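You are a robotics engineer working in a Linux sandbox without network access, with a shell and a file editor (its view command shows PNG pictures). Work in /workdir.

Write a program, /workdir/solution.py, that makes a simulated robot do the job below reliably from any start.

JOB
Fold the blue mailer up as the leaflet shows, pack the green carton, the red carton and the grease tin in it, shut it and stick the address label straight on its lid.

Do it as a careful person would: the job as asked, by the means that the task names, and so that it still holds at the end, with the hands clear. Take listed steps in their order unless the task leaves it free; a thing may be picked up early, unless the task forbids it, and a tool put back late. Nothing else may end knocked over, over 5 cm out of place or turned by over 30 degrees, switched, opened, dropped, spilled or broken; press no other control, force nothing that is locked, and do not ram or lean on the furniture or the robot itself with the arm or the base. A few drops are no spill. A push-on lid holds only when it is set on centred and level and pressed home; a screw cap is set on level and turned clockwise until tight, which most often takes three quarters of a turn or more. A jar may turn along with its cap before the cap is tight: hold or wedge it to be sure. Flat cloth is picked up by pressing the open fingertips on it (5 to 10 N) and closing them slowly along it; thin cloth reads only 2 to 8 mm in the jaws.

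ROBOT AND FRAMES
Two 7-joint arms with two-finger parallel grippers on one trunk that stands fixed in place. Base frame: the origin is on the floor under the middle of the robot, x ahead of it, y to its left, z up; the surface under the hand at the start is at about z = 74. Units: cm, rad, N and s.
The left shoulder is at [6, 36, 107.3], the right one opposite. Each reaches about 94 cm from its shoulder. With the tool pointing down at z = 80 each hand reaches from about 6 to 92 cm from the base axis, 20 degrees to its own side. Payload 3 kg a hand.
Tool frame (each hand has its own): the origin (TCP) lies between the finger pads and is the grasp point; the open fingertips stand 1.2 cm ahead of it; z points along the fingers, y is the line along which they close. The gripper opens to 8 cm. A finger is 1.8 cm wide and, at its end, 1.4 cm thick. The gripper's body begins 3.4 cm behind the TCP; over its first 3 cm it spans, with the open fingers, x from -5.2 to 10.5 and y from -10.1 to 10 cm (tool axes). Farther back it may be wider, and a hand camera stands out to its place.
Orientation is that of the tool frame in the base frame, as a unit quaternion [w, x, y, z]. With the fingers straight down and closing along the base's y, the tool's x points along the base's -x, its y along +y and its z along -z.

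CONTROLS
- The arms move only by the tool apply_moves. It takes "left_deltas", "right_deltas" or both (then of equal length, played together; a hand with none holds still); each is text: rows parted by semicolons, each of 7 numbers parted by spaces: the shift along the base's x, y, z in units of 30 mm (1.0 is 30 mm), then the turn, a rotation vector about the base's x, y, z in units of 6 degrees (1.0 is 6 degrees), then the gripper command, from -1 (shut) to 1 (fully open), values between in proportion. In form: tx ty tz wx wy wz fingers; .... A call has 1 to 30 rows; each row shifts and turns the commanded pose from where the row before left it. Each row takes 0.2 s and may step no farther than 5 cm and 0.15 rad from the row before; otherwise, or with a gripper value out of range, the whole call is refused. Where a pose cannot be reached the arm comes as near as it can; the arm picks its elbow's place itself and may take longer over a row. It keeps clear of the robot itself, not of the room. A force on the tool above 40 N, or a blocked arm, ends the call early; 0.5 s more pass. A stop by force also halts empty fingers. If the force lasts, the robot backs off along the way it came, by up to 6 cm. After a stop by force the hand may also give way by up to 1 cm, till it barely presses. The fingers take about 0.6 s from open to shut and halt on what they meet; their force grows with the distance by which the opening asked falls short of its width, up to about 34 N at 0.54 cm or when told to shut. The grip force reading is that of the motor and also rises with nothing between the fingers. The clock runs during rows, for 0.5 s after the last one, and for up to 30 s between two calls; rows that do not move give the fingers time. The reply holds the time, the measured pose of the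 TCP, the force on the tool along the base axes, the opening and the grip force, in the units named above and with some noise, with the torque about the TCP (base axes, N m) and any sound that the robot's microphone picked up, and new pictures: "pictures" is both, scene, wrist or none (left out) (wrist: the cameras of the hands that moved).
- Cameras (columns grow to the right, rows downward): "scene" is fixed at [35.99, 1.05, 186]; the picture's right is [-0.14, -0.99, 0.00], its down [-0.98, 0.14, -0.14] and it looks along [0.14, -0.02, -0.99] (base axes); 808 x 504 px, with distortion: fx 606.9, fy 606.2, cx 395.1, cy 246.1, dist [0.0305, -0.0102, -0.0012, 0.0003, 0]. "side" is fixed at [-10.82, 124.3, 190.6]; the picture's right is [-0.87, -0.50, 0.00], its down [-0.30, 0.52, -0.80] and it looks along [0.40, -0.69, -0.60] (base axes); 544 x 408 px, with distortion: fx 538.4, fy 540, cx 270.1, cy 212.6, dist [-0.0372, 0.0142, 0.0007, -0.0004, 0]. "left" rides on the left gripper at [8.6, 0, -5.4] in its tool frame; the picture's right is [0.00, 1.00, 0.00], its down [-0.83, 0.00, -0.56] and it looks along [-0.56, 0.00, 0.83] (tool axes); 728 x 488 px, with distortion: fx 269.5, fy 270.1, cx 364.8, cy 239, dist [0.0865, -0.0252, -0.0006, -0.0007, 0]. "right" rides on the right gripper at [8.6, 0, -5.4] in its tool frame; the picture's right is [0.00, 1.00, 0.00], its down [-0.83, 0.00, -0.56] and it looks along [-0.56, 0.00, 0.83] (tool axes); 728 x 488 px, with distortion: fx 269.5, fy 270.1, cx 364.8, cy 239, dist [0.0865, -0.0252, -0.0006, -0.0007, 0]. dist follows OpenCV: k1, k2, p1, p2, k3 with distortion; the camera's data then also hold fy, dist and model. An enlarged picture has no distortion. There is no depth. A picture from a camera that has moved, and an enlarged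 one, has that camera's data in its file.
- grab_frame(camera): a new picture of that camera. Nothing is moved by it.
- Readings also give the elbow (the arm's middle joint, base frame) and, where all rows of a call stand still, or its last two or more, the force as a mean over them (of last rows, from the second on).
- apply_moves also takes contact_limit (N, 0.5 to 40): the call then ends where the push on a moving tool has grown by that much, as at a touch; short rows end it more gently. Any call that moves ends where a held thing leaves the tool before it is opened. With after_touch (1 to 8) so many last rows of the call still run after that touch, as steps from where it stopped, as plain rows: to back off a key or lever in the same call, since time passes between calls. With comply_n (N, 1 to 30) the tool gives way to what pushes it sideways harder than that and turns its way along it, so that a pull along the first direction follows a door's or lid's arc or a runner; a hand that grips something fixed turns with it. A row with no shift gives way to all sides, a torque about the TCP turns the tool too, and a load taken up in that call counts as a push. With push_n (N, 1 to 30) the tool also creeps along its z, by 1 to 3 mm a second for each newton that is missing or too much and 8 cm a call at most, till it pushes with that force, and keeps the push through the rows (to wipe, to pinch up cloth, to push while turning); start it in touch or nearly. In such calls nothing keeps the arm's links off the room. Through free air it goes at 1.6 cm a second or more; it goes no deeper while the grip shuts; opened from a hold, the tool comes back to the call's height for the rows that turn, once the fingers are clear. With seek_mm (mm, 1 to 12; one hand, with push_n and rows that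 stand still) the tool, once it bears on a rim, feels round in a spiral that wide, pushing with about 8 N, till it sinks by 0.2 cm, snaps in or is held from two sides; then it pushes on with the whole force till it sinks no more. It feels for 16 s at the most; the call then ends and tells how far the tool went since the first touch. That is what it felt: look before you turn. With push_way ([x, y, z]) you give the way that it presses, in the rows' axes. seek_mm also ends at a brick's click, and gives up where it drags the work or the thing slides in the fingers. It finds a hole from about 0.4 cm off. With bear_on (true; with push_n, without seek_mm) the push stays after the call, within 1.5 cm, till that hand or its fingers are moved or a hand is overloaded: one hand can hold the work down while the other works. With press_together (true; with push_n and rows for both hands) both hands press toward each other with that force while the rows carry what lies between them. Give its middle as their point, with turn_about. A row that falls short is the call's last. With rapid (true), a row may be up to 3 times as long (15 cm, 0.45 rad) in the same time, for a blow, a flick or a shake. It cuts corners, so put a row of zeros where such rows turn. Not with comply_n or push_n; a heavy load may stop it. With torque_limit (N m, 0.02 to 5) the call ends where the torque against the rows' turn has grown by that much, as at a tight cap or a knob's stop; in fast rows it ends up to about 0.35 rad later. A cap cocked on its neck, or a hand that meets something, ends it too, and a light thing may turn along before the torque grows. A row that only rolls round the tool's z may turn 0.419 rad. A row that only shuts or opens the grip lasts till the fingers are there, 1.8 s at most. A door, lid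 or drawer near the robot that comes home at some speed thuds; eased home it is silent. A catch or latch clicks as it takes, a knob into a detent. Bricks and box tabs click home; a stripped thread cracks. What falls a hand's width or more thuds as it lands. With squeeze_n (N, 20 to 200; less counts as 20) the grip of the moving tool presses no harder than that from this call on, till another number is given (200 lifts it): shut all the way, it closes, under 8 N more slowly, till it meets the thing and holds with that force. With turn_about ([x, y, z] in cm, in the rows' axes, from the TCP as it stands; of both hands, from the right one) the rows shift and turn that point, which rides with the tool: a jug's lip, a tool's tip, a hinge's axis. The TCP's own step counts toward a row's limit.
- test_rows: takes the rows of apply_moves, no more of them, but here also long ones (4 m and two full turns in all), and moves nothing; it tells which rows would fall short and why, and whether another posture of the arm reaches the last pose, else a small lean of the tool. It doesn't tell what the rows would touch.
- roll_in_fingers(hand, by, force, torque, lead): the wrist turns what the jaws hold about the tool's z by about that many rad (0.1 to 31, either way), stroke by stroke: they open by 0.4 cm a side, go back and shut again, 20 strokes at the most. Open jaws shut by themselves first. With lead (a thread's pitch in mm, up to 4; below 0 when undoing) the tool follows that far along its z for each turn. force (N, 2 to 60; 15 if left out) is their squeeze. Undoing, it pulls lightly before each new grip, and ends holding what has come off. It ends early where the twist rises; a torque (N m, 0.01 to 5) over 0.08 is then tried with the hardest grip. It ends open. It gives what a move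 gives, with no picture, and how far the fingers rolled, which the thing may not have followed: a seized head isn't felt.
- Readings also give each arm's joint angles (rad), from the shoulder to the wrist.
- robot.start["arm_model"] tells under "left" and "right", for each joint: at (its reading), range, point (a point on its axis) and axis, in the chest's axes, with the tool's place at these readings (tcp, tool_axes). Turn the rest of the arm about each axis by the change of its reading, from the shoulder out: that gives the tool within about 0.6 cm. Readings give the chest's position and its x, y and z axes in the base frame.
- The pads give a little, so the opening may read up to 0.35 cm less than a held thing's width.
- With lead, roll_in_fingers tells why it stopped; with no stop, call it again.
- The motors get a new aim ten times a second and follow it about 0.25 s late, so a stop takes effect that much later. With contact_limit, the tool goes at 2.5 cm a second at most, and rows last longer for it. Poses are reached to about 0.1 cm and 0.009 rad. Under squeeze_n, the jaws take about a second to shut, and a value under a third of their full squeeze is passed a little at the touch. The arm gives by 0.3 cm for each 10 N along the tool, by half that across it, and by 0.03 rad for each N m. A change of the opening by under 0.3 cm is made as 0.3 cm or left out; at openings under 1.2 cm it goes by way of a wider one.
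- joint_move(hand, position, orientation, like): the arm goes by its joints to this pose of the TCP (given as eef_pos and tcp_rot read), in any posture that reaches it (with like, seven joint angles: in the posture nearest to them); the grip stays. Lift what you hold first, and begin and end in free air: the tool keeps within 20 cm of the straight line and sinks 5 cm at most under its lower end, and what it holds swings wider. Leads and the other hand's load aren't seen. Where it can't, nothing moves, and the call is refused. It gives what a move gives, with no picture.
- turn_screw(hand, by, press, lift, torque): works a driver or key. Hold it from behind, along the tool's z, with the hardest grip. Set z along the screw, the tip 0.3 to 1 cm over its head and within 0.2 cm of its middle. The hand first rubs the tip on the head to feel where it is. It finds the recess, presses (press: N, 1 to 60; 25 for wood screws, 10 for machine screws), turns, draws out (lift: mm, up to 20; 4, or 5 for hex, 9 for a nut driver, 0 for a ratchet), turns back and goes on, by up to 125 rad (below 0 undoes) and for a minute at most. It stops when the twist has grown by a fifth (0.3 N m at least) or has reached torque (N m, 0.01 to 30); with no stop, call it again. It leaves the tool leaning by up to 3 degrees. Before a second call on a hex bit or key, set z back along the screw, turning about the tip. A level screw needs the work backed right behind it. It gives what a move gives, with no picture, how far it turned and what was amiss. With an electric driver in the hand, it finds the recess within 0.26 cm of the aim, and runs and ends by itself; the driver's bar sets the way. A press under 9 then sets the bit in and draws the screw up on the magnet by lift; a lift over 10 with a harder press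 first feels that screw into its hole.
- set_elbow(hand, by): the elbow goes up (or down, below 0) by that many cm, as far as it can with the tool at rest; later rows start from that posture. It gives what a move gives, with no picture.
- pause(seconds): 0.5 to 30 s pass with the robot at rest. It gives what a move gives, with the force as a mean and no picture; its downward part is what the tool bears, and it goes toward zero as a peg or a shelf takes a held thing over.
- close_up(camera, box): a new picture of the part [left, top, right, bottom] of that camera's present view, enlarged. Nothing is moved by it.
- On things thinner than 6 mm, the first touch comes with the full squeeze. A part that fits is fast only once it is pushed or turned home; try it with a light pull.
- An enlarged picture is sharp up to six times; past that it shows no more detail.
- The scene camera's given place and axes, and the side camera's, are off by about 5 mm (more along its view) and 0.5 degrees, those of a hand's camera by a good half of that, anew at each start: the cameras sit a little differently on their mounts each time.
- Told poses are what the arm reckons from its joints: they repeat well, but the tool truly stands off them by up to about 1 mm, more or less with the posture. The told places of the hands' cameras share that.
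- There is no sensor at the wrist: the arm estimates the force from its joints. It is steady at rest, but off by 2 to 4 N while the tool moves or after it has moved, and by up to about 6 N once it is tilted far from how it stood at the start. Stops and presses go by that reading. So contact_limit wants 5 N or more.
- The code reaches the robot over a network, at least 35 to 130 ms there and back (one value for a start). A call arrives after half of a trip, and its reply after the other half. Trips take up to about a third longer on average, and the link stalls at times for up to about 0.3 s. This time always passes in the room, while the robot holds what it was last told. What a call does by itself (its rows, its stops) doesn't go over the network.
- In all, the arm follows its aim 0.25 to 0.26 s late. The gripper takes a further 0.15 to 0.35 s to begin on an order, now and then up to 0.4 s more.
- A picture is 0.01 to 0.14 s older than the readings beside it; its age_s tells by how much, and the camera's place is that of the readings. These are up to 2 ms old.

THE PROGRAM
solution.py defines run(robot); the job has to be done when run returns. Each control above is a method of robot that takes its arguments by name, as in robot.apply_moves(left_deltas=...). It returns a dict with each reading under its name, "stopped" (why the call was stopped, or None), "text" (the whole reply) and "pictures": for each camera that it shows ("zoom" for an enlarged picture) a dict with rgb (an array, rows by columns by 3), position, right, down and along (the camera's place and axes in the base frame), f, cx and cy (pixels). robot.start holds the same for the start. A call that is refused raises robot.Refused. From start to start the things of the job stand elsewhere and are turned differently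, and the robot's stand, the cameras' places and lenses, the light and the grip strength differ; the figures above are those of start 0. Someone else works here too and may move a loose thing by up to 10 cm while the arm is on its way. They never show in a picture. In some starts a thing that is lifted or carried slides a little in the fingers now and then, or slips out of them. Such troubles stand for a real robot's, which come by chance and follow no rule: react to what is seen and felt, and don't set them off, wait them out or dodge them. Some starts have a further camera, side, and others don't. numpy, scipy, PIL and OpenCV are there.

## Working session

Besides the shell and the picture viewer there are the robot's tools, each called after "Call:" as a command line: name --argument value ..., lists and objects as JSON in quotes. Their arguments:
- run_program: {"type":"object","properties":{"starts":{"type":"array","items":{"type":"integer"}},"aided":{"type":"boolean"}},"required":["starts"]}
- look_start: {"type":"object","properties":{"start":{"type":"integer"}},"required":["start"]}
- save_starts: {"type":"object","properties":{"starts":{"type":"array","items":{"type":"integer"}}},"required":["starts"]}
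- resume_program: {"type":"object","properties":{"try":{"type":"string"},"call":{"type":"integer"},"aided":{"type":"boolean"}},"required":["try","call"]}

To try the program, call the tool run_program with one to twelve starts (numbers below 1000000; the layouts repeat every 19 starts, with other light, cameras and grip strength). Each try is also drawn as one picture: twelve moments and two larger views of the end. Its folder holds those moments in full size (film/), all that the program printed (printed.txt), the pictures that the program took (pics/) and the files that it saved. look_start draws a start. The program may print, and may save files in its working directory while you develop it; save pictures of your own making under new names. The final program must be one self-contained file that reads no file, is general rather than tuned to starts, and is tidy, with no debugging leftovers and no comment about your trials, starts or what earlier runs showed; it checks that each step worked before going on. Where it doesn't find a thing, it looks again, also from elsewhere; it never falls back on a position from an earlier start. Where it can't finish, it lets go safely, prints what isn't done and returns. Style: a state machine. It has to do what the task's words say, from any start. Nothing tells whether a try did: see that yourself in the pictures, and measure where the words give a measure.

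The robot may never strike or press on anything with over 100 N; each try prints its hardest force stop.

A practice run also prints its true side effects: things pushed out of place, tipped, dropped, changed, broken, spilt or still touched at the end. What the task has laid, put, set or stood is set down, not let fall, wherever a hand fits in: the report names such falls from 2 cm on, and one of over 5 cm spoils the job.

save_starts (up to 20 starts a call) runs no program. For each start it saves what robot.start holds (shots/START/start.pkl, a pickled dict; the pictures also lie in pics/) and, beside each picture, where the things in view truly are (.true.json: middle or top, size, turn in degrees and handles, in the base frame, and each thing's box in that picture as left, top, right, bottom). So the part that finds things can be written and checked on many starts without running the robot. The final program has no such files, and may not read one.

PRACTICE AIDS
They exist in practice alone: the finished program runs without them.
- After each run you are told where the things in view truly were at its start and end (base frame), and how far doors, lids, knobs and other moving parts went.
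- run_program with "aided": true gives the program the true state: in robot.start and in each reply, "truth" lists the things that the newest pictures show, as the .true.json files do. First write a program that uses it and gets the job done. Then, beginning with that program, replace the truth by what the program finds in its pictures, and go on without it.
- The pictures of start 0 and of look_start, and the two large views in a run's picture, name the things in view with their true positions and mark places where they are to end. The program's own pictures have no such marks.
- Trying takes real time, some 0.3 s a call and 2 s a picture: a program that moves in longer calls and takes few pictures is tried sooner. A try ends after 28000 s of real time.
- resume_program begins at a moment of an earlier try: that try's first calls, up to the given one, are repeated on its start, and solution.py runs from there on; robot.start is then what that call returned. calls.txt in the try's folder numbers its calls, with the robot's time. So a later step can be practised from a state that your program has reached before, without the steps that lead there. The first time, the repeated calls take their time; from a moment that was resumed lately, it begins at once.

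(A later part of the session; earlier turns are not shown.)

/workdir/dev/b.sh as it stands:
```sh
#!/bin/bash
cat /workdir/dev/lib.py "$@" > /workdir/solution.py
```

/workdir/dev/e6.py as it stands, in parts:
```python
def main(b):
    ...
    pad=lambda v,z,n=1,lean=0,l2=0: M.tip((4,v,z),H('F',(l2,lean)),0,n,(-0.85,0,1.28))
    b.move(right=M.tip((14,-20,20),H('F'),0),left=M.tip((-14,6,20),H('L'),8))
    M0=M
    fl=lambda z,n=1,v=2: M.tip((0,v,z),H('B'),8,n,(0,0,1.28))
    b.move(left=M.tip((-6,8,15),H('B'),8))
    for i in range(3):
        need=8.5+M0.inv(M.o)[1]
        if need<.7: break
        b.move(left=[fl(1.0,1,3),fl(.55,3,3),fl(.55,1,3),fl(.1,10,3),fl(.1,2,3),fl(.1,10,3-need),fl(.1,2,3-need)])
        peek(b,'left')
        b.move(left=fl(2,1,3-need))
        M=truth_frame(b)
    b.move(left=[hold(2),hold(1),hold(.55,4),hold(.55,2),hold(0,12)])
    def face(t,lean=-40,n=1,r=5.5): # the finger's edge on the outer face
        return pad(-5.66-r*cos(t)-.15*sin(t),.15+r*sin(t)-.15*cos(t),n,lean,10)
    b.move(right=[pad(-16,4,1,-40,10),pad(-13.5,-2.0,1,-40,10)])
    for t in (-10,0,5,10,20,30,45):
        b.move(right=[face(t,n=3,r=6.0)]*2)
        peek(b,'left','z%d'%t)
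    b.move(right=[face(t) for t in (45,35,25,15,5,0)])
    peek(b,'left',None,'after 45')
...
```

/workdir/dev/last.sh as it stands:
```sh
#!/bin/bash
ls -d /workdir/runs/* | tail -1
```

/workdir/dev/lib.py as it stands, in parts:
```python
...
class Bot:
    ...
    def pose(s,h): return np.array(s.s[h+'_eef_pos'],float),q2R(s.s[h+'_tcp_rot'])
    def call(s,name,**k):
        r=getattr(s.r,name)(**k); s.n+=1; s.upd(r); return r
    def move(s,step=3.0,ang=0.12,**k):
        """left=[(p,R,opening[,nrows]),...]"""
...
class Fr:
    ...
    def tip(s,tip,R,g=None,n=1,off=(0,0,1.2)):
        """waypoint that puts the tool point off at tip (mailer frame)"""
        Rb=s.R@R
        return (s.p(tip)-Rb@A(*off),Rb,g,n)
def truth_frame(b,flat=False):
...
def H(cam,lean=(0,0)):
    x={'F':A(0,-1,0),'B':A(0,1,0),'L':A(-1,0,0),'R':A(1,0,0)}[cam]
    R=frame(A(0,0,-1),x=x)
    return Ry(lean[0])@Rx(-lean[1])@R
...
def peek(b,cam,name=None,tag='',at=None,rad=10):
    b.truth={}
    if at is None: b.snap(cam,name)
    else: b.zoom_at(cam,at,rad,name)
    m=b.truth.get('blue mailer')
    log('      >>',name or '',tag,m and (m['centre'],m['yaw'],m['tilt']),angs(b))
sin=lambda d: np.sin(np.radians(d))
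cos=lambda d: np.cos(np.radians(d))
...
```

Call:
run_program --starts '[8]' --aided true

```text
start 8: the program ran to its end; ended at 42 s after 17 calls; force stops 1, the hardest at 40 N; side effects: order box is still touched; picture: runs/018_start8/film.png
truly, at the start (base frame, cm): blue mailer middle [56.4, 8.1, 74.1], turned -94.0 degrees; green carton middle [58.7, 38.4, 75.6], turned -177.0 degrees; blue mailer inside top [56.8, 8.0, 74.3], turned -94.0 degrees; red carton middle [58.3, 46.2, 75.6], turned -177.0 degrees; grease tin middle [57.9, 53.8, 75.6], turned -177.0 degrees; address label middle [64.0, -29.9, 81.5], turned -85.0 degrees; blue mailer right wall top middle [55.2, -9.0, 74.1], turned to 0.0 degrees (shut 90.0, open 0.0); blue mailer left inner wall middle [58.0, 28.8, 74.1], turned to 0.0 degrees (shut 90.0, open 0.0); blue mailer right outer wall middle [55.5, -5.2, 74.1], turned to -0.0 degrees (shut 90.0, open 0.0); blue mailer right front ear middle [46.6, -3.2, 74.1], turned to -0.0 degrees (shut 90.0, open 0.0); blue mailer right inner wall middle [54.9, -12.7, 74.1], turned to 0.0 degrees (shut 90.0, open 0.0); blue mailer left front ear middle [48.4, 20.7, 74.1], turned to -0.0 degrees (shut 90.0, open 0.0); blue mailer left wall top middle [57.7, 25.1, 74.1], turned to 0.0 degrees (shut 90.0, open 0.0); blue mailer left outer wall middle [57.4, 21.3, 74.1], turned to -0.0 degrees (shut 90.0, open 0.0); order board middle [58.3, 46.4, 74.4], turned -177.0 degrees; blue mailer right back ear middle [64.5, -4.6, 74.1], turned to 0.0 degrees (shut 90.0, open 0.0)
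truly, at the end (base frame, cm): blue mailer middle [54.4, 8.0, 74.1], turned -94.0 degrees; green carton middle [58.7, 38.4, 75.6], turned -177.0 degrees; blue mailer inside top [54.8, 8.0, 74.3], turned -94.0 degrees; red carton middle [58.3, 46.2, 75.6], turned -177.0 degrees; grease tin middle [57.9, 53.8, 75.6], turned -177.0 degrees; address label middle [64.0, -29.9, 81.5], turned -85.0 degrees; blue mailer front wall middle [45.3, 8.6, 74.2], turned to 0.1 degrees (shut 90.0, open 0.0); blue mailer back wall middle [63.5, 7.4, 74.1], turned to -0.0 degrees (shut 90.0, open 0.0); blue mailer right front ear middle [44.7, -3.4, 74.2], turned to 0.0 degrees (shut 90.0, open 0.0); blue mailer left outer wall middle [55.2, 21.3, 74.1], turned to 0.0 degrees (shut 90.0, open 0.0); blue mailer left back ear middle [64.1, 19.4, 74.2], turned to 0.0 degrees (shut 90.0, open 0.0); blue mailer left front ear middle [46.2, 20.5, 74.2], turned to 0.0 degrees (shut 90.0, open 0.0); blue mailer left wall top middle [55.5, 25.0, 74.1], turned to 0.0 degrees (shut 90.0, open 0.0); blue mailer right outer wall middle [53.5, -5.3, 74.1], turned to 0.0 degrees (shut 90.0, open 0.0); blue mailer lid middle [72.4, 6.8, 74.2], turned to 0.0 degrees (shut 90.0, open 0.0); blue mailer right back ear middle [62.6, -4.6, 74.2], turned to 0.0 degrees (shut 90.0, open 0.0)
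truly, parts that move: blue mailer right wall top turns from 90 (shut) to 0 (open) degrees: 0 at the start, 0 to 0 on the way, 0 at the end; blue mailer left inner wall turns from 90 (shut) to 0 (open) degrees: 0 at the start, 0 to 0 on the way, 0 at the end; blue mailer right outer wall turns from 90 (shut) to 0 (open) degrees: -0 at the start, -0 to 0.1 on the way, 0 at the end; blue mailer right front ear turns from 90 (shut) to 0 (open) degrees: -0 at the start, -0 to -0 on the way, 0 at the end; blue mailer right inner wall turns from 90 (shut) to 0 (open) degrees: 0 at the start, 0 to 0 on the way, 0 at the end; blue mailer left front ear turns from 90 (shut) to 0 (open) degrees: -0 at the start, -0 to -0 on the way, 0 at the end; blue mailer left wall top turns from 90 (shut) to 0 (open) degrees: 0 at the start, 0 to 0 on the way, 0 at the end; blue mailer left outer wall turns from 90 (shut) to 0 (open) degrees: -0 at the start, -0 to -0 on the way, 0 at the end
```

```bash
cd /workdir; d=$(dev/last.sh); tail -n +3 $d/log.txt | cut -c1-220
```

```text
#3 t=13.3 | l err [-0.01  0.01  0.14] 0.003 F [1.5, -0.9, 3.3] o 8.00 g 0.0 
#4 t=14.7 | l err [ 0.02 -0.02  0.14] 0.003 F [3.6, 0.2, 2.2] o 8.00 g 0.1 
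      >>   ([55.1, 8.1, 74.2], -94.0, 0) 
#6 t=15.9 | l err [-0.02 -0.01  0.05] 0.003 F [2.3, -1.4, -0.1] o 8.00 g 0.0 
#7 t=22.4 | l err [-0.03 -0.05  0.16] 0.003 F [1.7, -1.3, 0.1] o 8.00 g 0.2 
#8 t=23.2 | l err [ 0.01 -0.05  0.17] 0.003 F [1.9, -1.1, 0.0] o 8.00 g 0.0 
      >>   ([54.3, 8.1, 74.2], -94.0, 0) 
#10 t=24.0 | l err [ 0.02 -0.02  0.06] 0.003 F [1.0, -1.3, -0.6] o 8.00 g 0.0 
#11 t=30.6 | l err [ 0.08 -0.06  0.18] 0.006 F [1.4, -1.3, 0.2] o 8.00 g 0.0 
#12 t=31.4 | l err [ 0.09 -0.06  0.18] 0.006 F [1.4, -1.4, 0.3] o 8.00 g 0.0 
      >>   ([54.3, 8.1, 74.1], -94.0, 0) 
#14 t=32.2 | l err [ 0.07 -0.04  0.19] 0.006 F [1.3, -0.4, 0.4] o 8.00 g 0.1 
#15 t=37.4 | l err [ 0.09 -0.02  0.26] 0.003 F [-0.8, -0.4, 1.4] o 8.00 g 0.1 
#16 t=42.4 | r err [-0.69 -0.04  1.58] 0.007 F [-1.9, -1.6, 0.8] o 0.00 g 1.2 stopped in row 10 (right hand): the force on the tool passed its limit at 40 N (the readings ar
HALT
      >> halt  ([54.4, 8.0, 74.1], -94.0, 0) 
```

```bash
cd /workdir; python3 - <<'E'
s=open('dev/e6.py').read()
s=s.replace("""        b.move(left=[fl(1.0,1,3),fl(.55,3,3),fl(.55,1,3),fl(.1,10,3),fl(.1,2,3),fl(.1,10,3-need),fl(.1,2,3-need)])
""","""        b.move(left=[fl(1.0,1,3),fl(.5,3,3),fl(.5,1,3),fl(.1,8,3)])
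        b.move(left=[fl(.1,6,3),fl(.1,12,3-need),fl(.1,2,3-need)],push_n=10)
        b.cmd['left']=b.pose('left')
""").replace("hold(0,12)])","hold(-.2,14)])")
open('dev/e6.py','w').write(s)
E
dev/b.sh dev/e6.py
```

```text
(no output)
```

Call:
run_program --starts '[8]' --aided true

```text
start 8: the program ran to its end; ended at 17 s after 7 calls; force stops 0; side effects: none; picture: runs/019_start8/film.png
truly, at the start (base frame, cm): blue mailer middle [56.4, 8.1, 74.1], turned -94.0 degrees; green carton middle [58.7, 38.4, 75.6], turned -177.0 degrees; blue mailer inside top [56.8, 8.0, 74.3], turned -94.0 degrees; red carton middle [58.3, 46.2, 75.6], turned -177.0 degrees; grease tin middle [57.9, 53.8, 75.6], turned -177.0 degrees; address label middle [64.0, -29.9, 81.5], turned -85.0 degrees; blue mailer right wall top middle [55.2, -9.0, 74.1], turned to 0.0 degrees (shut 90.0, open 0.0); blue mailer left inner wall middle [58.0, 28.8, 74.1], turned to 0.0 degrees (shut 90.0, open 0.0); blue mailer right outer wall middle [55.5, -5.2, 74.1], turned to -0.0 degrees (shut 90.0, open 0.0); blue mailer right front ear middle [46.6, -3.2, 74.1], turned to -0.0 degrees (shut 90.0, open 0.0); blue mailer right inner wall middle [54.9, -12.7, 74.1], turned to 0.0 degrees (shut 90.0, open 0.0); blue mailer left front ear middle [48.4, 20.7, 74.1], turned to -0.0 degrees (shut 90.0, open 0.0); blue mailer left wall top middle [57.7, 25.1, 74.1], turned to 0.0 degrees (shut 90.0, open 0.0); blue mailer left outer wall middle [57.4, 21.3, 74.1], turned to -0.0 degrees (shut 90.0, open 0.0); order board middle [58.3, 46.4, 74.4], turned -177.0 degrees; blue mailer right back ear middle [64.5, -4.6, 74.1], turned to 0.0 degrees (shut 90.0, open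 0.0)
truly, at the end (base frame, cm): blue mailer middle [52.9, 8.1, 74.2], turned -94.0 degrees; green carton middle [58.7, 38.4, 75.6], turned -177.0 degrees; blue mailer inside top [53.3, 8.1, 74.3], turned -94.0 degrees; red carton middle [58.3, 46.2, 75.6], turned -177.0 degrees; grease tin middle [57.9, 53.8, 75.6], turned -177.0 degrees; address label middle [64.0, -29.9, 81.5], turned -85.0 degrees; blue mailer front wall middle [43.8, 8.8, 74.2], turned to 0.1 degrees (shut 90.0, open 0.0); blue mailer back wall middle [62.0, 7.5, 74.2], turned to -0.0 degrees (shut 90.0, open 0.0); blue mailer left outer wall middle [53.8, 21.4, 74.2], turned to 0.0 degrees (shut 90.0, open 0.0); blue mailer left front ear middle [44.8, 20.8, 74.2], turned to 0.0 degrees (shut 90.0, open 0.0); blue mailer right outer wall middle [51.9, -5.1, 74.2], turned to 0.0 degrees (shut 90.0, open 0.0); blue mailer right front ear middle [43.1, -3.2, 74.2], turned to 0.0 degrees (shut 90.0, open 0.0); blue mailer left back ear middle [62.7, 19.5, 74.2], turned to 0.0 degrees (shut 90.0, open 0.0); blue mailer right back ear middle [61.0, -4.5, 74.2], turned to 0.0 degrees (shut 90.0, open 0.0); blue mailer left wall top middle [54.1, 25.2, 74.2], turned to 0.0 degrees (shut 90.0, open 0.0); blue mailer right wall top middle [51.7, -8.9, 74.2], turned to 0.0 degrees (shut 90.0, open 0.0)
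truly, parts that move: blue mailer right wall top turns from 90 (shut) to 0 (open) degrees: 0 at the start, 0 to 0 on the way, 0 at the end; blue mailer left inner wall turns from 90 (shut) to 0 (open) degrees: 0 at the start, 0 to 0 on the way, 0 at the end; blue mailer right outer wall turns from 90 (shut) to 0 (open) degrees: -0 at the start, -0 to -0 on the way, 0 at the end; blue mailer right front ear turns from 90 (shut) to 0 (open) degrees: -0 at the start, -0 to -0 on the way, 0 at the end; blue mailer right inner wall turns from 90 (shut) to 0 (open) degrees: 0 at the start, 0 to 0 on the way, 0 at the end; blue mailer left front ear turns from 90 (shut) to 0 (open) degrees: -0 at the start, -0 to -0 on the way, 0 at the end; blue mailer left wall top turns from 90 (shut) to 0 (open) degrees: 0 at the start, 0 to 0 on the way, 0 at the end; blue mailer left outer wall turns from 90 (shut) to 0 (open) degrees: -0 at the start, -0 to -0 on the way, 0 at the end
```

```bash
cd /workdir; d=$(dev/last.sh); tail -n +3 $d/log.txt | cut -c1-220
```

```text
#3 t=11.0 | l err [ 0.02 -0.05  0.14] 0.003 F [0.2, 1.0, 4.6] o 8.00 g 0.1 
#4 t=15.5 | l err [ 0.27 -0.06  0.16] 0.006 F [4.0, -1.0, 10.7] o 8.00 g 0.1 
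      >>   ([52.9, 8.1, 74.1], -94.0, 0) 
#6 t=16.8 | l err [-0.29  0.02 -0.62] 0.008 F [1.1, -0.7, -1.5] o 8.00 g 0.0 
HALT
      >> halt  ([52.9, 8.1, 74.2], -94.0, 0) 
```

```bash
cd /workdir; ls; ls dev runs; cat dev/lib.py; cat dev/e6.py; cat dev/b.sh
```

```text
dev
pics
runs
shots
solution.py
start0
v
dev:
b.sh
e1.py
e2.py
e3.py
e4.py
e5.py
e6.py
geo1.py
last.sh
lib.py
mont.py

runs:
002_start0
003_start0
004_start9
005_start9
006_start9
007_start9
008_start9
009_start9
010_start9
011_start9
012_start9
013_start9
014_start9
015_start9
016_start9
017_start8
018_start8
019_start8
import numpy as np, json, cv2, time
from scipy.spatial.transform import Rotation as Rot
np.set_printoptions(precision=2,suppress=True,linewidth=200)
LOG=open('log.txt','w')
def log(*a):
    print(*a,file=LOG); LOG.flush()
def save(name,p):
    cv2.imwrite(name+'.png',p['rgb'][:,:,::-1])
    json.dump({k:(v.tolist() if hasattr(v,'tolist') else v) for k,v in p.items() if k!='rgb'},open(name+'.json','w'))
def q2R(q): return Rot.from_quat([q[1],q[2],q[3],q[0]]).as_matrix()
def R2q(R):
    q=Rot.from_matrix(R).as_quat(); return [float(q[3]),float(q[0]),float(q[1]),float(q[2])]
def rv(v): return Rot.from_rotvec(v).as_matrix()
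def Rx(d): return rv([np.radians(d),0,0])
def Ry(d): return rv([0,np.radians(d),0])
def Rz(d): return rv([0,0,np.radians(d)])
def unit(v): v=np.array(v,float); return v/np.linalg.norm(v)
def frame(z,x=None,y=None):
    z=unit(z)
    if x is not None:
        y=unit(np.cross(z,x)); x=np.cross(y,z)
    else:
        x=unit(np.cross(y,z)); y=np.cross(z,x)
    return np.array([x,y,z]).T
DOWN=np.array([[-1,0,0],[0,1,0],[0,0,-1.]])
A=lambda *a: np.array(a,float)
class Halt(Exception): pass
class Bot:
    strict=True
    def __init__(s,robot):
        s.r=robot; s.s=dict(robot.start); s.n=0
        s.cmd={h:s.pose(h) for h in('left','right')}
        s.g={h:s.s[h+'_opening'] for h in('left','right')}
        s.truth={}
        s.upd(robot.start)
    def upd(s,r):
        s.s.update({k:v for k,v in r.items()})
        for t in r.get('truth') or []: s.truth[t['name']]=t
    def pose(s,h): return np.array(s.s[h+'_eef_pos'],float),q2R(s.s[h+'_tcp_rot'])
    def call(s,name,**k):
        r=getattr(s.r,name)(**k); s.n+=1; s.upd(r); return r
    def move(s,step=3.0,ang=0.12,**k):
        """left=[(p,R,opening[,nrows]),...]"""
        paths={h:k.pop(h) for h in('left','right') if h in k}
        for h in paths:
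            if isinstance(paths[h],tuple): paths[h]=[paths[h]]
        n=max(len(p) for p in paths.values())
        cur={h:s.cmd[h] for h in paths}; g=dict(s.g); seq={h:[] for h in paths}
        for i in range(n):
            m=1; tg={}
            for h,pa in paths.items():
                w=pa[min(i,len(pa)-1)]
                p=cur[h][0] if w[0] is None else np.array(w[0],float)
                R=cur[h][1] if len(w)<2 or w[1] is None else w[1]
                if len(w)>2 and w[2] is not None: g[h]=w[2]
                wv=Rot.from_matrix(R@cur[h][1].T).as_rotvec()
                m=max(m,int(np.ceil(np.linalg.norm(p-cur[h][0])/step-1e-6)),int(np.ceil(np.linalg.norm(wv)/ang-1e-6)))
                if len(w)>3 and i<len(pa): m=max(m,w[3])
                tg[h]=(p,R,wv)
            for h,(p,R,wv) in tg.items():
                for j in range(1,m+1):
                    seq[h].append((cur[h][0]+(p-cur[h][0])*j/m, rv(wv*j/m)@cur[h][1], g[h]))
                cur[h]=(p,R)
        N=len(next(iter(seq.values())))
        for a in range(0,N,30):
            args=dict(k)
            for h in paths:
                p0,R0=s.cmd[h]; rows=[]
                for p,R,gg in seq[h][a:a+30]:
                    w=Rot.from_matrix(R@R0.T).as_rotvec()
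                    rows.append(' '.join('%.5f'%x for x in list((p-p0)/3)+list(np.degrees(w)/6)+[min(1,max(-1,gg/4-1))]))
                    p0,R0=p,R; s.g[h]=gg
                s.cmd[h]=(p0,R0); args[h+'_deltas']=';'.join(rows)
            r=s.call('apply_moves',**args)
            ex=[l for l in r['text'].split('\n') if not l.startswith(('left_','right_','chest','clock','stopped','stops so far')) and 'joints allow' not in l]
            log('#%d t=%.1f'%(s.n,r['clock']),*['| %s err %s %.3f F %s o %.2f g %.1f'%(h[0],np.array(r[h+'_eef_pos'])-s.cmd[h][0],np.linalg.norm(Rot.from_matrix(s.pose(h)[1]@s.cmd[h][1].T).as_rotvec()),r[h+'_force'],r[h+'_opening'],r[h+'_grip_force']) for h in paths],(r['stopped'] or '')[:95],*[e[-130:] for e in ex])
            s.bad=bool(r['stopped']) or 'out of reach' in r['text'] or any(np.linalg.norm(s.pose(h)[0]-s.cmd[h][0])>.45+.035*np.linalg.norm(r[h+'_force']) for h in paths)
            if s.bad:
                for h in paths: s.cmd[h]=s.pose(h)
                if s.strict and not k.get('contact_limit'): raise Halt()
                break
        return r
    def snap(s,cam,name=None):
        p=s.call('grab_frame',camera=cam)['pictures'][cam]
        if name: save(name,p)
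        return p
    def zoom(s,cam,box,name=None):
        p=s.call('close_up',camera=cam,box=[int(x) for x in box])['pictures']['zoom']
        if name: save(name,p)
        return p
    def zoom_at(s,cam,P,rad,name=None):
        c=s.r.start['pictures'][cam] if cam in s.r.start.get('pictures',{}) and cam in('scene','side') else None
        if c is None:
            if cam in('scene','side'):
                if not hasattr(s,'c_'+cam): setattr(s,'c_'+cam,s.snap(cam))
                c=getattr(s,'c_'+cam)
            else:
                p,R=s.pose(cam); c=dict(position=p+R@A(8.6,0,-5.4),right=R@A(0,1,0),down=R@A(-.83,0,-.56),along=R@A(-.56,0,.83),f=269.5,cx=364.8,cy=239,rgb=np.zeros((488,728)))
        d=np.array(P)-c['position']; z=d@c['along']; x=c['cx']+c['f']*(d@c['right'])/z; y=c['cy']+c['f']*(d@c['down'])/z; r=c['f']*rad/z
        H,W=c['rgb'].shape[:2]
        return s.zoom(cam,[max(0,x-r*1.4),max(0,y-r),min(W,x+r*1.4),min(H,y+r)],name)
PIV={'back wall':(0,5.66),'front wall':(0,-5.66),'left outer wall':(-9.83,0),'right outer wall':(9.83,0)}
FLAT={'back wall':(0,5.66),'front wall':(0,-5.66),'left outer wall':(-9.83,0),'right outer wall':(9.83,0),
 'left inner wall':(-17.41,0),'right inner wall':(17.41,0),'left wall top':(-16.73,0),'right wall top':(16.73,0),'lid':(0,12.59),'tuck flap':(0,23.53),
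 'left back ear':(-9.48,9.19),'right back ear':(9.48,9.19),'left front ear':(-9.48,-9.19),'right front ear':(9.48,-9.19),'left lid wing':(-8.7,17.9),'right lid wing':(8.7,17.9)}
class Fr:
    def __init__(s,x,y,yaw,z=74.0): s.o=A(x,y,z); s.R=Rz(yaw); s.yaw=yaw
    def p(s,*a): return s.o+s.R@(A(*a) if len(a)==3 else np.array(a[0],float))
    def inv(s,p): return s.R.T@(np.array(p)-s.o)
    def tip(s,tip,R,g=None,n=1,off=(0,0,1.2)):
        """waypoint that puts the tool point off at tip (mailer frame)"""
        Rb=s.R@R
        return (s.p(tip)-Rb@A(*off),Rb,g,n)
def truth_frame(b,flat=False):
    m=b.truth['blue mailer']; P=[(0,0)]; Q=[m['centre'][:2]]
    for n,uv in (FLAT if flat else PIV).items():
        t=b.truth.get('blue mailer '+n)
        if t: P.append(uv); Q.append(t['pivot'][:2])
    P=np.array(P,float);Q=np.array(Q,float); a=P-P.mean(0); c=Q-Q.mean(0)
    w=30.0
    yaw=np.degrees(np.arctan2((a[:,0]*c[:,1]-a[:,1]*c[:,0]).sum()+w*np.sin(np.radians(m['yaw'])),(a*c).sum()+w*np.cos(np.radians(m['yaw']))))
    o=Q.mean(0)-Rz(yaw)[:2,:2]@P.mean(0)
    return Fr(o[0],o[1],yaw)
SHORT={'back wall':'B','front wall':'F','left outer wall':'Lo','right outer wall':'Ro','left inner wall':'Li','right inner wall':'Ri','left wall top':'Lt','right wall top':'Rt','lid':'lid','tuck flap':'tuck','left back ear':'LB','right back ear':'RB','left front ear':'LF','right front ear':'RF','left lid wing':'Lw','right lid wing':'Rw'}
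def state(b,cams=('scene',),name=None,tag=''):
    b.truth={}
    for c in cams: b.snap(c,name and name+'_'+c)
    m=b.truth.get('blue mailer')
    log('   STATE',tag,name or '',m and (m['centre'],m['yaw'],m['tilt']),' '.join('%s=%g'%(SHORT[n],b.truth['blue mailer '+n]['now']) for n in SHORT if 'blue mailer '+n in b.truth and abs(b.truth['blue mailer '+n]['now'])>0.4))
# hand orientations in the mailer frame, named for the side that the camera stands on
def H(cam,lean=(0,0)):
    x={'F':A(0,-1,0),'B':A(0,1,0),'L':A(-1,0,0),'R':A(1,0,0)}[cam]
    R=frame(A(0,0,-1),x=x)
    return Ry(lean[0])@Rx(-lean[1])@R
def tipof(b,M,h,off=(0,0,1.2)): return M.inv(b.pose(h)[0]+b.pose(h)[1]@A(*off))
def angs(b): return ' '.join('%s=%g'%(SHORT[n],b.truth['blue mailer '+n]['now']) for n in SHORT if 'blue mailer '+n in b.truth and abs(b.truth['blue mailer '+n]['now'])>0.4)
def peek(b,cam,name=None,tag='',at=None,rad=10):
    b.truth={}
    if at is None: b.snap(cam,name)
    else: b.zoom_at(cam,at,rad,name)
    m=b.truth.get('blue mailer')
    log('      >>',name or '',tag,m and (m['centre'],m['yaw'],m['tilt']),angs(b))
sin=lambda d: np.sin(np.radians(d))
cos=lambda d: np.cos(np.radians(d))

def run(robot):
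    b=Bot(robot)
    try: main(b)
    except Halt:
        log('HALT'); peek(b,'scene','halt')
def main(b):
    M=truth_frame(b,True)
    RH=H('B',(0,22))
    hold=lambda z,n=1,v=2: M.tip((-3.0,v,z),RH,8,n,(0.85,0,1.28))
    pad=lambda v,z,n=1,lean=0,l2=0: M.tip((4,v,z),H('F',(l2,lean)),0,n,(-0.85,0,1.28))
    b.move(right=M.tip((14,-20,20),H('F'),0),left=M.tip((-14,6,20),H('L'),8))
    M0=M
    fl=lambda z,n=1,v=2: M.tip((0,v,z),H('B'),8,n,(0,0,1.28))
    b.move(left=M.tip((-6,8,15),H('B'),8))
    for i in range(3):
        need=8.5+M0.inv(M.o)[1]
        if need<.7: break
        b.move(left=[fl(1.0,1,3),fl(.5,3,3),fl(.5,1,3),fl(.1,8,3)])
        b.move(left=[fl(.1,6,3),fl(.1,12,3-need),fl(.1,2,3-need)],push_n=10)
        b.cmd['left']=b.pose('left')
        peek(b,'left')
        b.move(left=fl(2,1,3-need))
        M=truth_frame(b)
    b.move(left=[hold(2),hold(1),hold(.55,4),hold(.55,2),hold(-.2,14)])
    def face(t,lean=-40,n=1,r=5.5): # the finger's edge on the outer face
        return pad(-5.66-r*cos(t)-.15*sin(t),.15+r*sin(t)-.15*cos(t),n,lean,10)
    b.move(right=[pad(-16,4,1,-40,10),pad(-13.5,-2.0,1,-40,10)])
    for t in (-10,0,5,10,20,30,45):
        b.move(right=[face(t,n=3,r=6.0)]*2)
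        peek(b,'left','z%d'%t)
    b.move(right=[face(t) for t in (45,35,25,15,5,0)])
    peek(b,'left',None,'after 45')
    for top in (70,90,110,130):
        b.move(right=[face(t) for t in range(10,top+1,10)])
        peek(b,'left','at%d'%top)
        b.move(right=[face(t) for t in range(top,9,-10)])
        peek(b,'left','after%d'%top)
    b.call('pause',seconds=20)
    peek(b,'left',None,'20 s later')
#!/bin/bash
cat /workdir/dev/lib.py "$@" > /workdir/solution.py
```

View /workdir/start0/pics/000_scene.png

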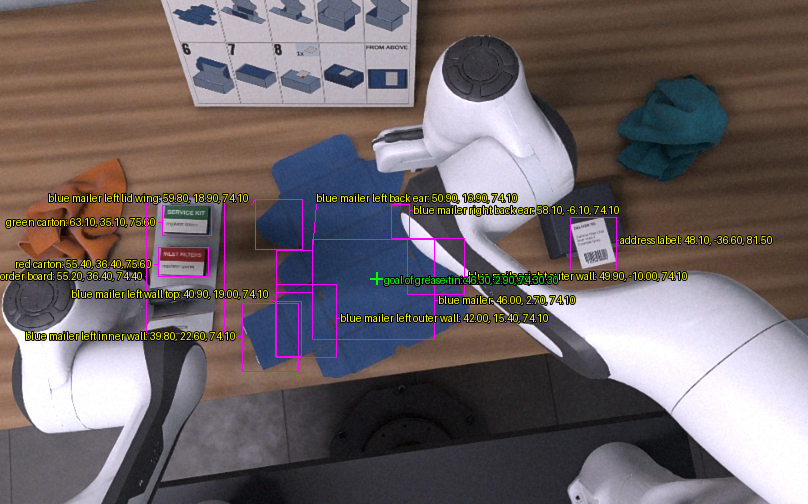

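View /workdir/start0/pics/000_side.png

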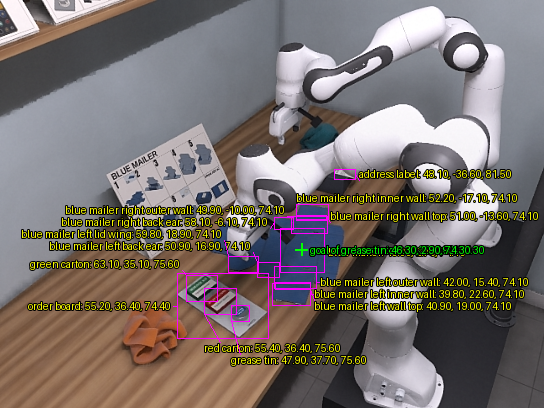

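```bash
cd /workdir; ls shots/8/pics; python3 -c "
import json
d=json.load(open('shots/8/pics/'+[f for f in __import__('os').listdir('shots/8/pics') if 'scene' in f and 'true' in f][0]))
for t in d: print(t)
"; cat runs/019_start8/log.txt; ls v pics runs/002_start0
```

```text
000_left.json
000_left.png
000_left.true.json
000_right.json
000_right.png
000_right.true.json
000_scene.json
000_scene.png
000_scene.true.json
000_side.json
000_side.png
000_side.true.json
time_s
things
#1 t=3.4 | l err [0.09 0.01 0.06] 0.006 F [2.3, -0.4, 0.0] o 8.00 g 0.2 | r err [-0.05 -0.03  0.07] 0.002 F [-0.3, -1.5, 0.2] o 0.00 g 30.8 
#2 t=6.8 | l err [0.01 0.03 0.01] 0.004 F [2.0, -1.1, -0.5] o 8.00 g 0.2 
#3 t=11.0 | l err [ 0.02 -0.05  0.14] 0.003 F [0.2, 1.0, 4.6] o 8.00 g 0.1 
#4 t=15.5 | l err [ 0.27 -0.06  0.16] 0.006 F [4.0, -1.0, 10.7] o 8.00 g 0.1 
      >>   ([52.9, 8.1, 74.1], -94.0, 0) 
#6 t=16.8 | l err [-0.29  0.02 -0.62] 0.008 F [1.1, -0.7, -1.5] o 8.00 g 0.0 
HALT
      >> halt  ([52.9, 8.1, 74.2], -94.0, 0) 
pics:

runs/002_start0:
a_scene.json
a_scene.png
a_zoom.json
a_zoom.png
b_right.json
b_right.png
b_zoom0.json
b_zoom0.png
b_zoom1.json
b_zoom1.png
b_zoom2.json
b_zoom2.png
b_zoom3.json
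b_zoom3.png
b_zoom4.json
b_zoom4.png
c_right.json
c_right.png
calls.txt
d_right.json
d_right.png
film
film.png
pics
printed.txt
solution.py

v:
b_right.png
b_zoom0.png
b_zoom1.png
b_zoom2.png
b_zoom3.png
b_zoom4.png
m1.png
m2.png
```

```bash
cd /workdir; python3 -c "
import json
d=json.load(open('shots/8/pics/000_scene.true.json'))
print(d.keys())
for t in d['things']: print(t)
"
```

```text
dict_keys(['time_s', 'things'])
{'name': 'blue mailer', 'centre': [56.4, 8.1, 74.1], 'size': [19.6, 11.3, 0.3], 'yaw': -94.0, 'tilt': 0, 'foot_top_z': [74.0, 74.3], 'box': [362, 254, 472, 333]}
{'name': 'green carton', 'centre': [58.7, 38.4, 75.6], 'size': [8.0, 5.0, 1.6], 'yaw': -177.0, 'tilt': 0, 'foot_top_z': [74.8, 76.4], 'box': [250, 237, 283, 280]}
{'name': 'blue mailer inside', 'top': [56.8, 8.0, 74.3], 'size': [15.2, 8.6], 'yaw': -94.0}
{'name': 'red carton', 'centre': [58.3, 46.2, 75.6], 'size': [8.0, 5.0, 1.6], 'yaw': -177.0, 'tilt': 0, 'foot_top_z': [74.8, 76.4], 'box': [210, 233, 243, 276]}
{'name': 'grease tin', 'centre': [57.9, 53.8, 75.6], 'size': [5.0, 5.0, 1.6], 'yaw': -177.0, 'tilt': 0, 'foot_top_z': [74.8, 76.4], 'box': [174, 237, 202, 264]}
{'name': 'address label', 'centre': [64.0, -29.9, 81.5], 'size': [6.0, 8.0, 0.0], 'yaw': -85.0, 'tilt': 0, 'foot_top_z': [81.4, 81.6], 'box': [612, 258, 645, 304]}
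{'name': 'blue mailer right wall top', 'centre': [55.2, -9.0, 74.1], 'moves': 'turns', 'axis': [-1.0, 0.07, 0.0], 'pivot': [55.2, -8.6, 74.1], 'now': 0.0, 'shut_open': [90.0, 0.0], 'box': [496, 285, 509, 340]}
{'name': 'blue mailer left inner wall', 'centre': [58.0, 28.8, 74.1], 'handles': [[58.2, 31.5, 74.1]], 'moves': 'turns', 'axis': [1.0, -0.07, 0.0], 'pivot': [57.7, 25.4, 74.1], 'now': 0.0, 'shut_open': [90.0, 0.0], 'box': [292, 242, 338, 300]}
{'name': 'blue mailer right outer wall', 'centre': [55.5, -5.2, 74.1], 'moves': 'turns', 'axis': [-1.0, 0.07, 0.0], 'pivot': [55.7, -1.7, 74.1], 'now': -0.0, 'shut_open': [90.0, 0.0], 'box': [461, 276, 507, 342]}
{'name': 'blue mailer right front ear', 'centre': [46.6, -3.2, 74.1], 'handles': [[46.9, -5.2, 74.1]], 'moves': 'turns', 'axis': [-1.0, 0.07, 0.0], 'pivot': [46.6, -0.7, 74.1], 'now': -0.0, 'shut_open': [90.0, 0.0], 'box': [452, 334, 485, 369]}
{'name': 'blue mailer right inner wall', 'centre': [54.9, -12.7, 74.1], 'handles': [[54.7, -15.3, 74.1]], 'moves': 'turns', 'axis': [-1.0, 0.07, 0.0], 'pivot': [55.2, -9.3, 74.1], 'now': 0.0, 'shut_open': [90.0, 0.0], 'box': [499, 286, 526, 343]}
{'name': 'blue mailer left front ear', 'centre': [48.4, 20.7, 74.1], 'handles': [[48.9, 22.6, 74.1]], 'moves': 'turns', 'axis': [1.0, -0.07, 0.0], 'pivot': [48.0, 18.2, 74.1], 'now': -0.0, 'shut_open': [90.0, 0.0], 'box': [332, 307, 363, 344]}
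{'name': 'blue mailer left wall top', 'centre': [57.7, 25.1, 74.1], 'moves': 'turns', 'axis': [1.0, -0.07, 0.0], 'pivot': [57.7, 24.8, 74.1], 'now': 0.0, 'shut_open': [90.0, 0.0], 'box': [325, 248, 341, 301]}
{'name': 'blue mailer left outer wall', 'centre': [57.4, 21.3, 74.1], 'moves': 'turns', 'axis': [1.0, -0.07, 0.0], 'pivot': [57.2, 17.9, 74.1], 'now': -0.0, 'shut_open': [90.0, 0.0], 'box': [327, 247, 375, 311]}
{'name': 'order board', 'centre': [58.3, 46.4, 74.4], 'size': [12.0, 25.0, 0.8], 'yaw': -177.0, 'tilt': 0, 'foot_top_z': [74.0, 74.8], 'box': [160, 220, 294, 292]}
{'name': 'blue mailer right back ear', 'centre': [64.5, -4.6, 74.1], 'handles': [[64.0, -6.5, 74.1]], 'moves': 'turns', 'axis': [-1.0, 0.07, 0.0], 'pivot': [64.9, -2.1, 74.1], 'now': 0.0, 'shut_open': [90.0, 0.0], 'box': [470, 244, 502, 280]}
```

View /workdir/runs/002_start0/a_zoom.png

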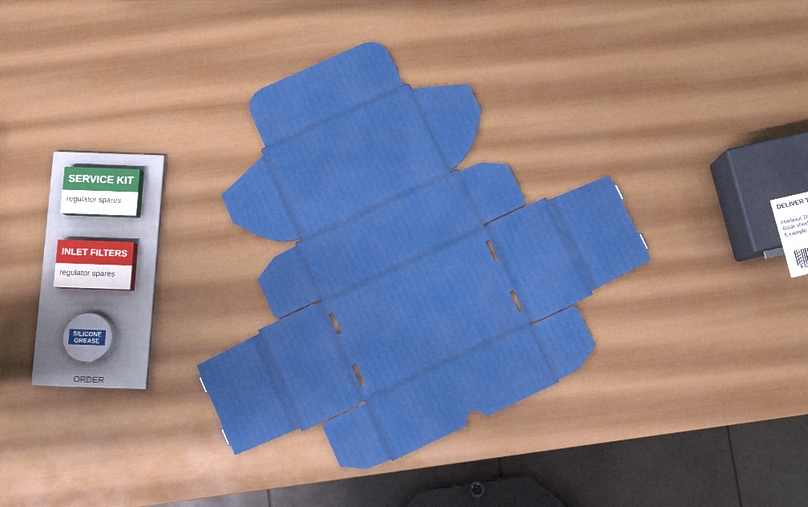

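View /workdir/runs/002_start0/a_scene.png

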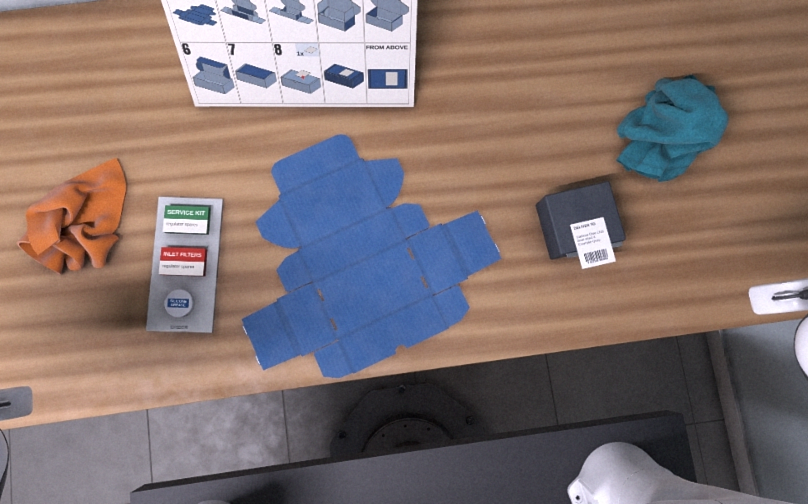

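```bash
cd /workdir; cat > dev/e7.py <<'EOF'
def main(b):
    M=truth_frame(b,True)
    tp=lambda u,v,z,n=1: M.tip((u,v,z),H('L' if u<0 else 'R'),0,n,(0,0,1.28))
    both=lambda v,z,n=1: dict(left=tp(-20.5,v,z,n),right=tp(20.5,v,z,n))
    def go(*w,**k): return b.move(left=[x['left'] for x in w],right=[x['right'] for x in w],**k)
    go(both(8,15),both(8,1.0),both(8,.5,3),both(8,.5,1),both(8,.16,8))
    go(both(6.7,.16,3),both(6.7-8.5,.16,12),both(7.2-8.5,.16,2),both(7.2-8.5,6))
    peek(b,'scene','pushed')
    M=truth_frame(b,True)
    RH=H('B',(0,22))
    hold=lambda z,n=1,v=2: M.tip((-4.0,v,z),RH,8,n,(0.85,0,1.28))
    pad=lambda v,z,n=1,lean=0,l2=0: M.tip((4,v,z),H('F',(l2,lean)),0,n,(-0.85,0,1.28))
    b.move(right=[M.tip((22,-10,12),H('R'),0),M.tip((14,-18,12),H('F'),0)],left=M.tip((-14,6,12),H('B'),8))
    b.move(left=[hold(2),hold(1),hold(.55,4),hold(.55,2),hold(-.2,14)])
    def face(t,lean=-40,n=1,r=5.5): # the finger's edge on the outer face
        return pad(-5.66-r*cos(t)-.15*sin(t),.15+r*sin(t)-.15*cos(t),n,lean,10)
    b.move(right=[pad(-16,4,1,-40,10),pad(-13.5,-2.0,1,-40,10)])
    for t in (-10,0,5,10,20,30,45):
        b.move(right=[face(t,n=3,r=6.0)]*2)
        peek(b,'left','z%d'%t if t in(0,45) else None)
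    b.move(right=[face(t) for t in (45,35,25,15,5,0)])
    peek(b,'left',None,'after 45')
    for top in (70,90,110,130):
        b.move(right=[face(t) for t in range(10,top+1,10)])
        peek(b,'left','at%d'%top)
        b.move(right=[face(t) for t in range(top,9,-10)])
        peek(b,'left','after%d'%top)
    b.call('pause',seconds=20)
    peek(b,'left',None,'20 s later')
EOF
dev/b.sh dev/e7.py
```

```text
(no output)
```

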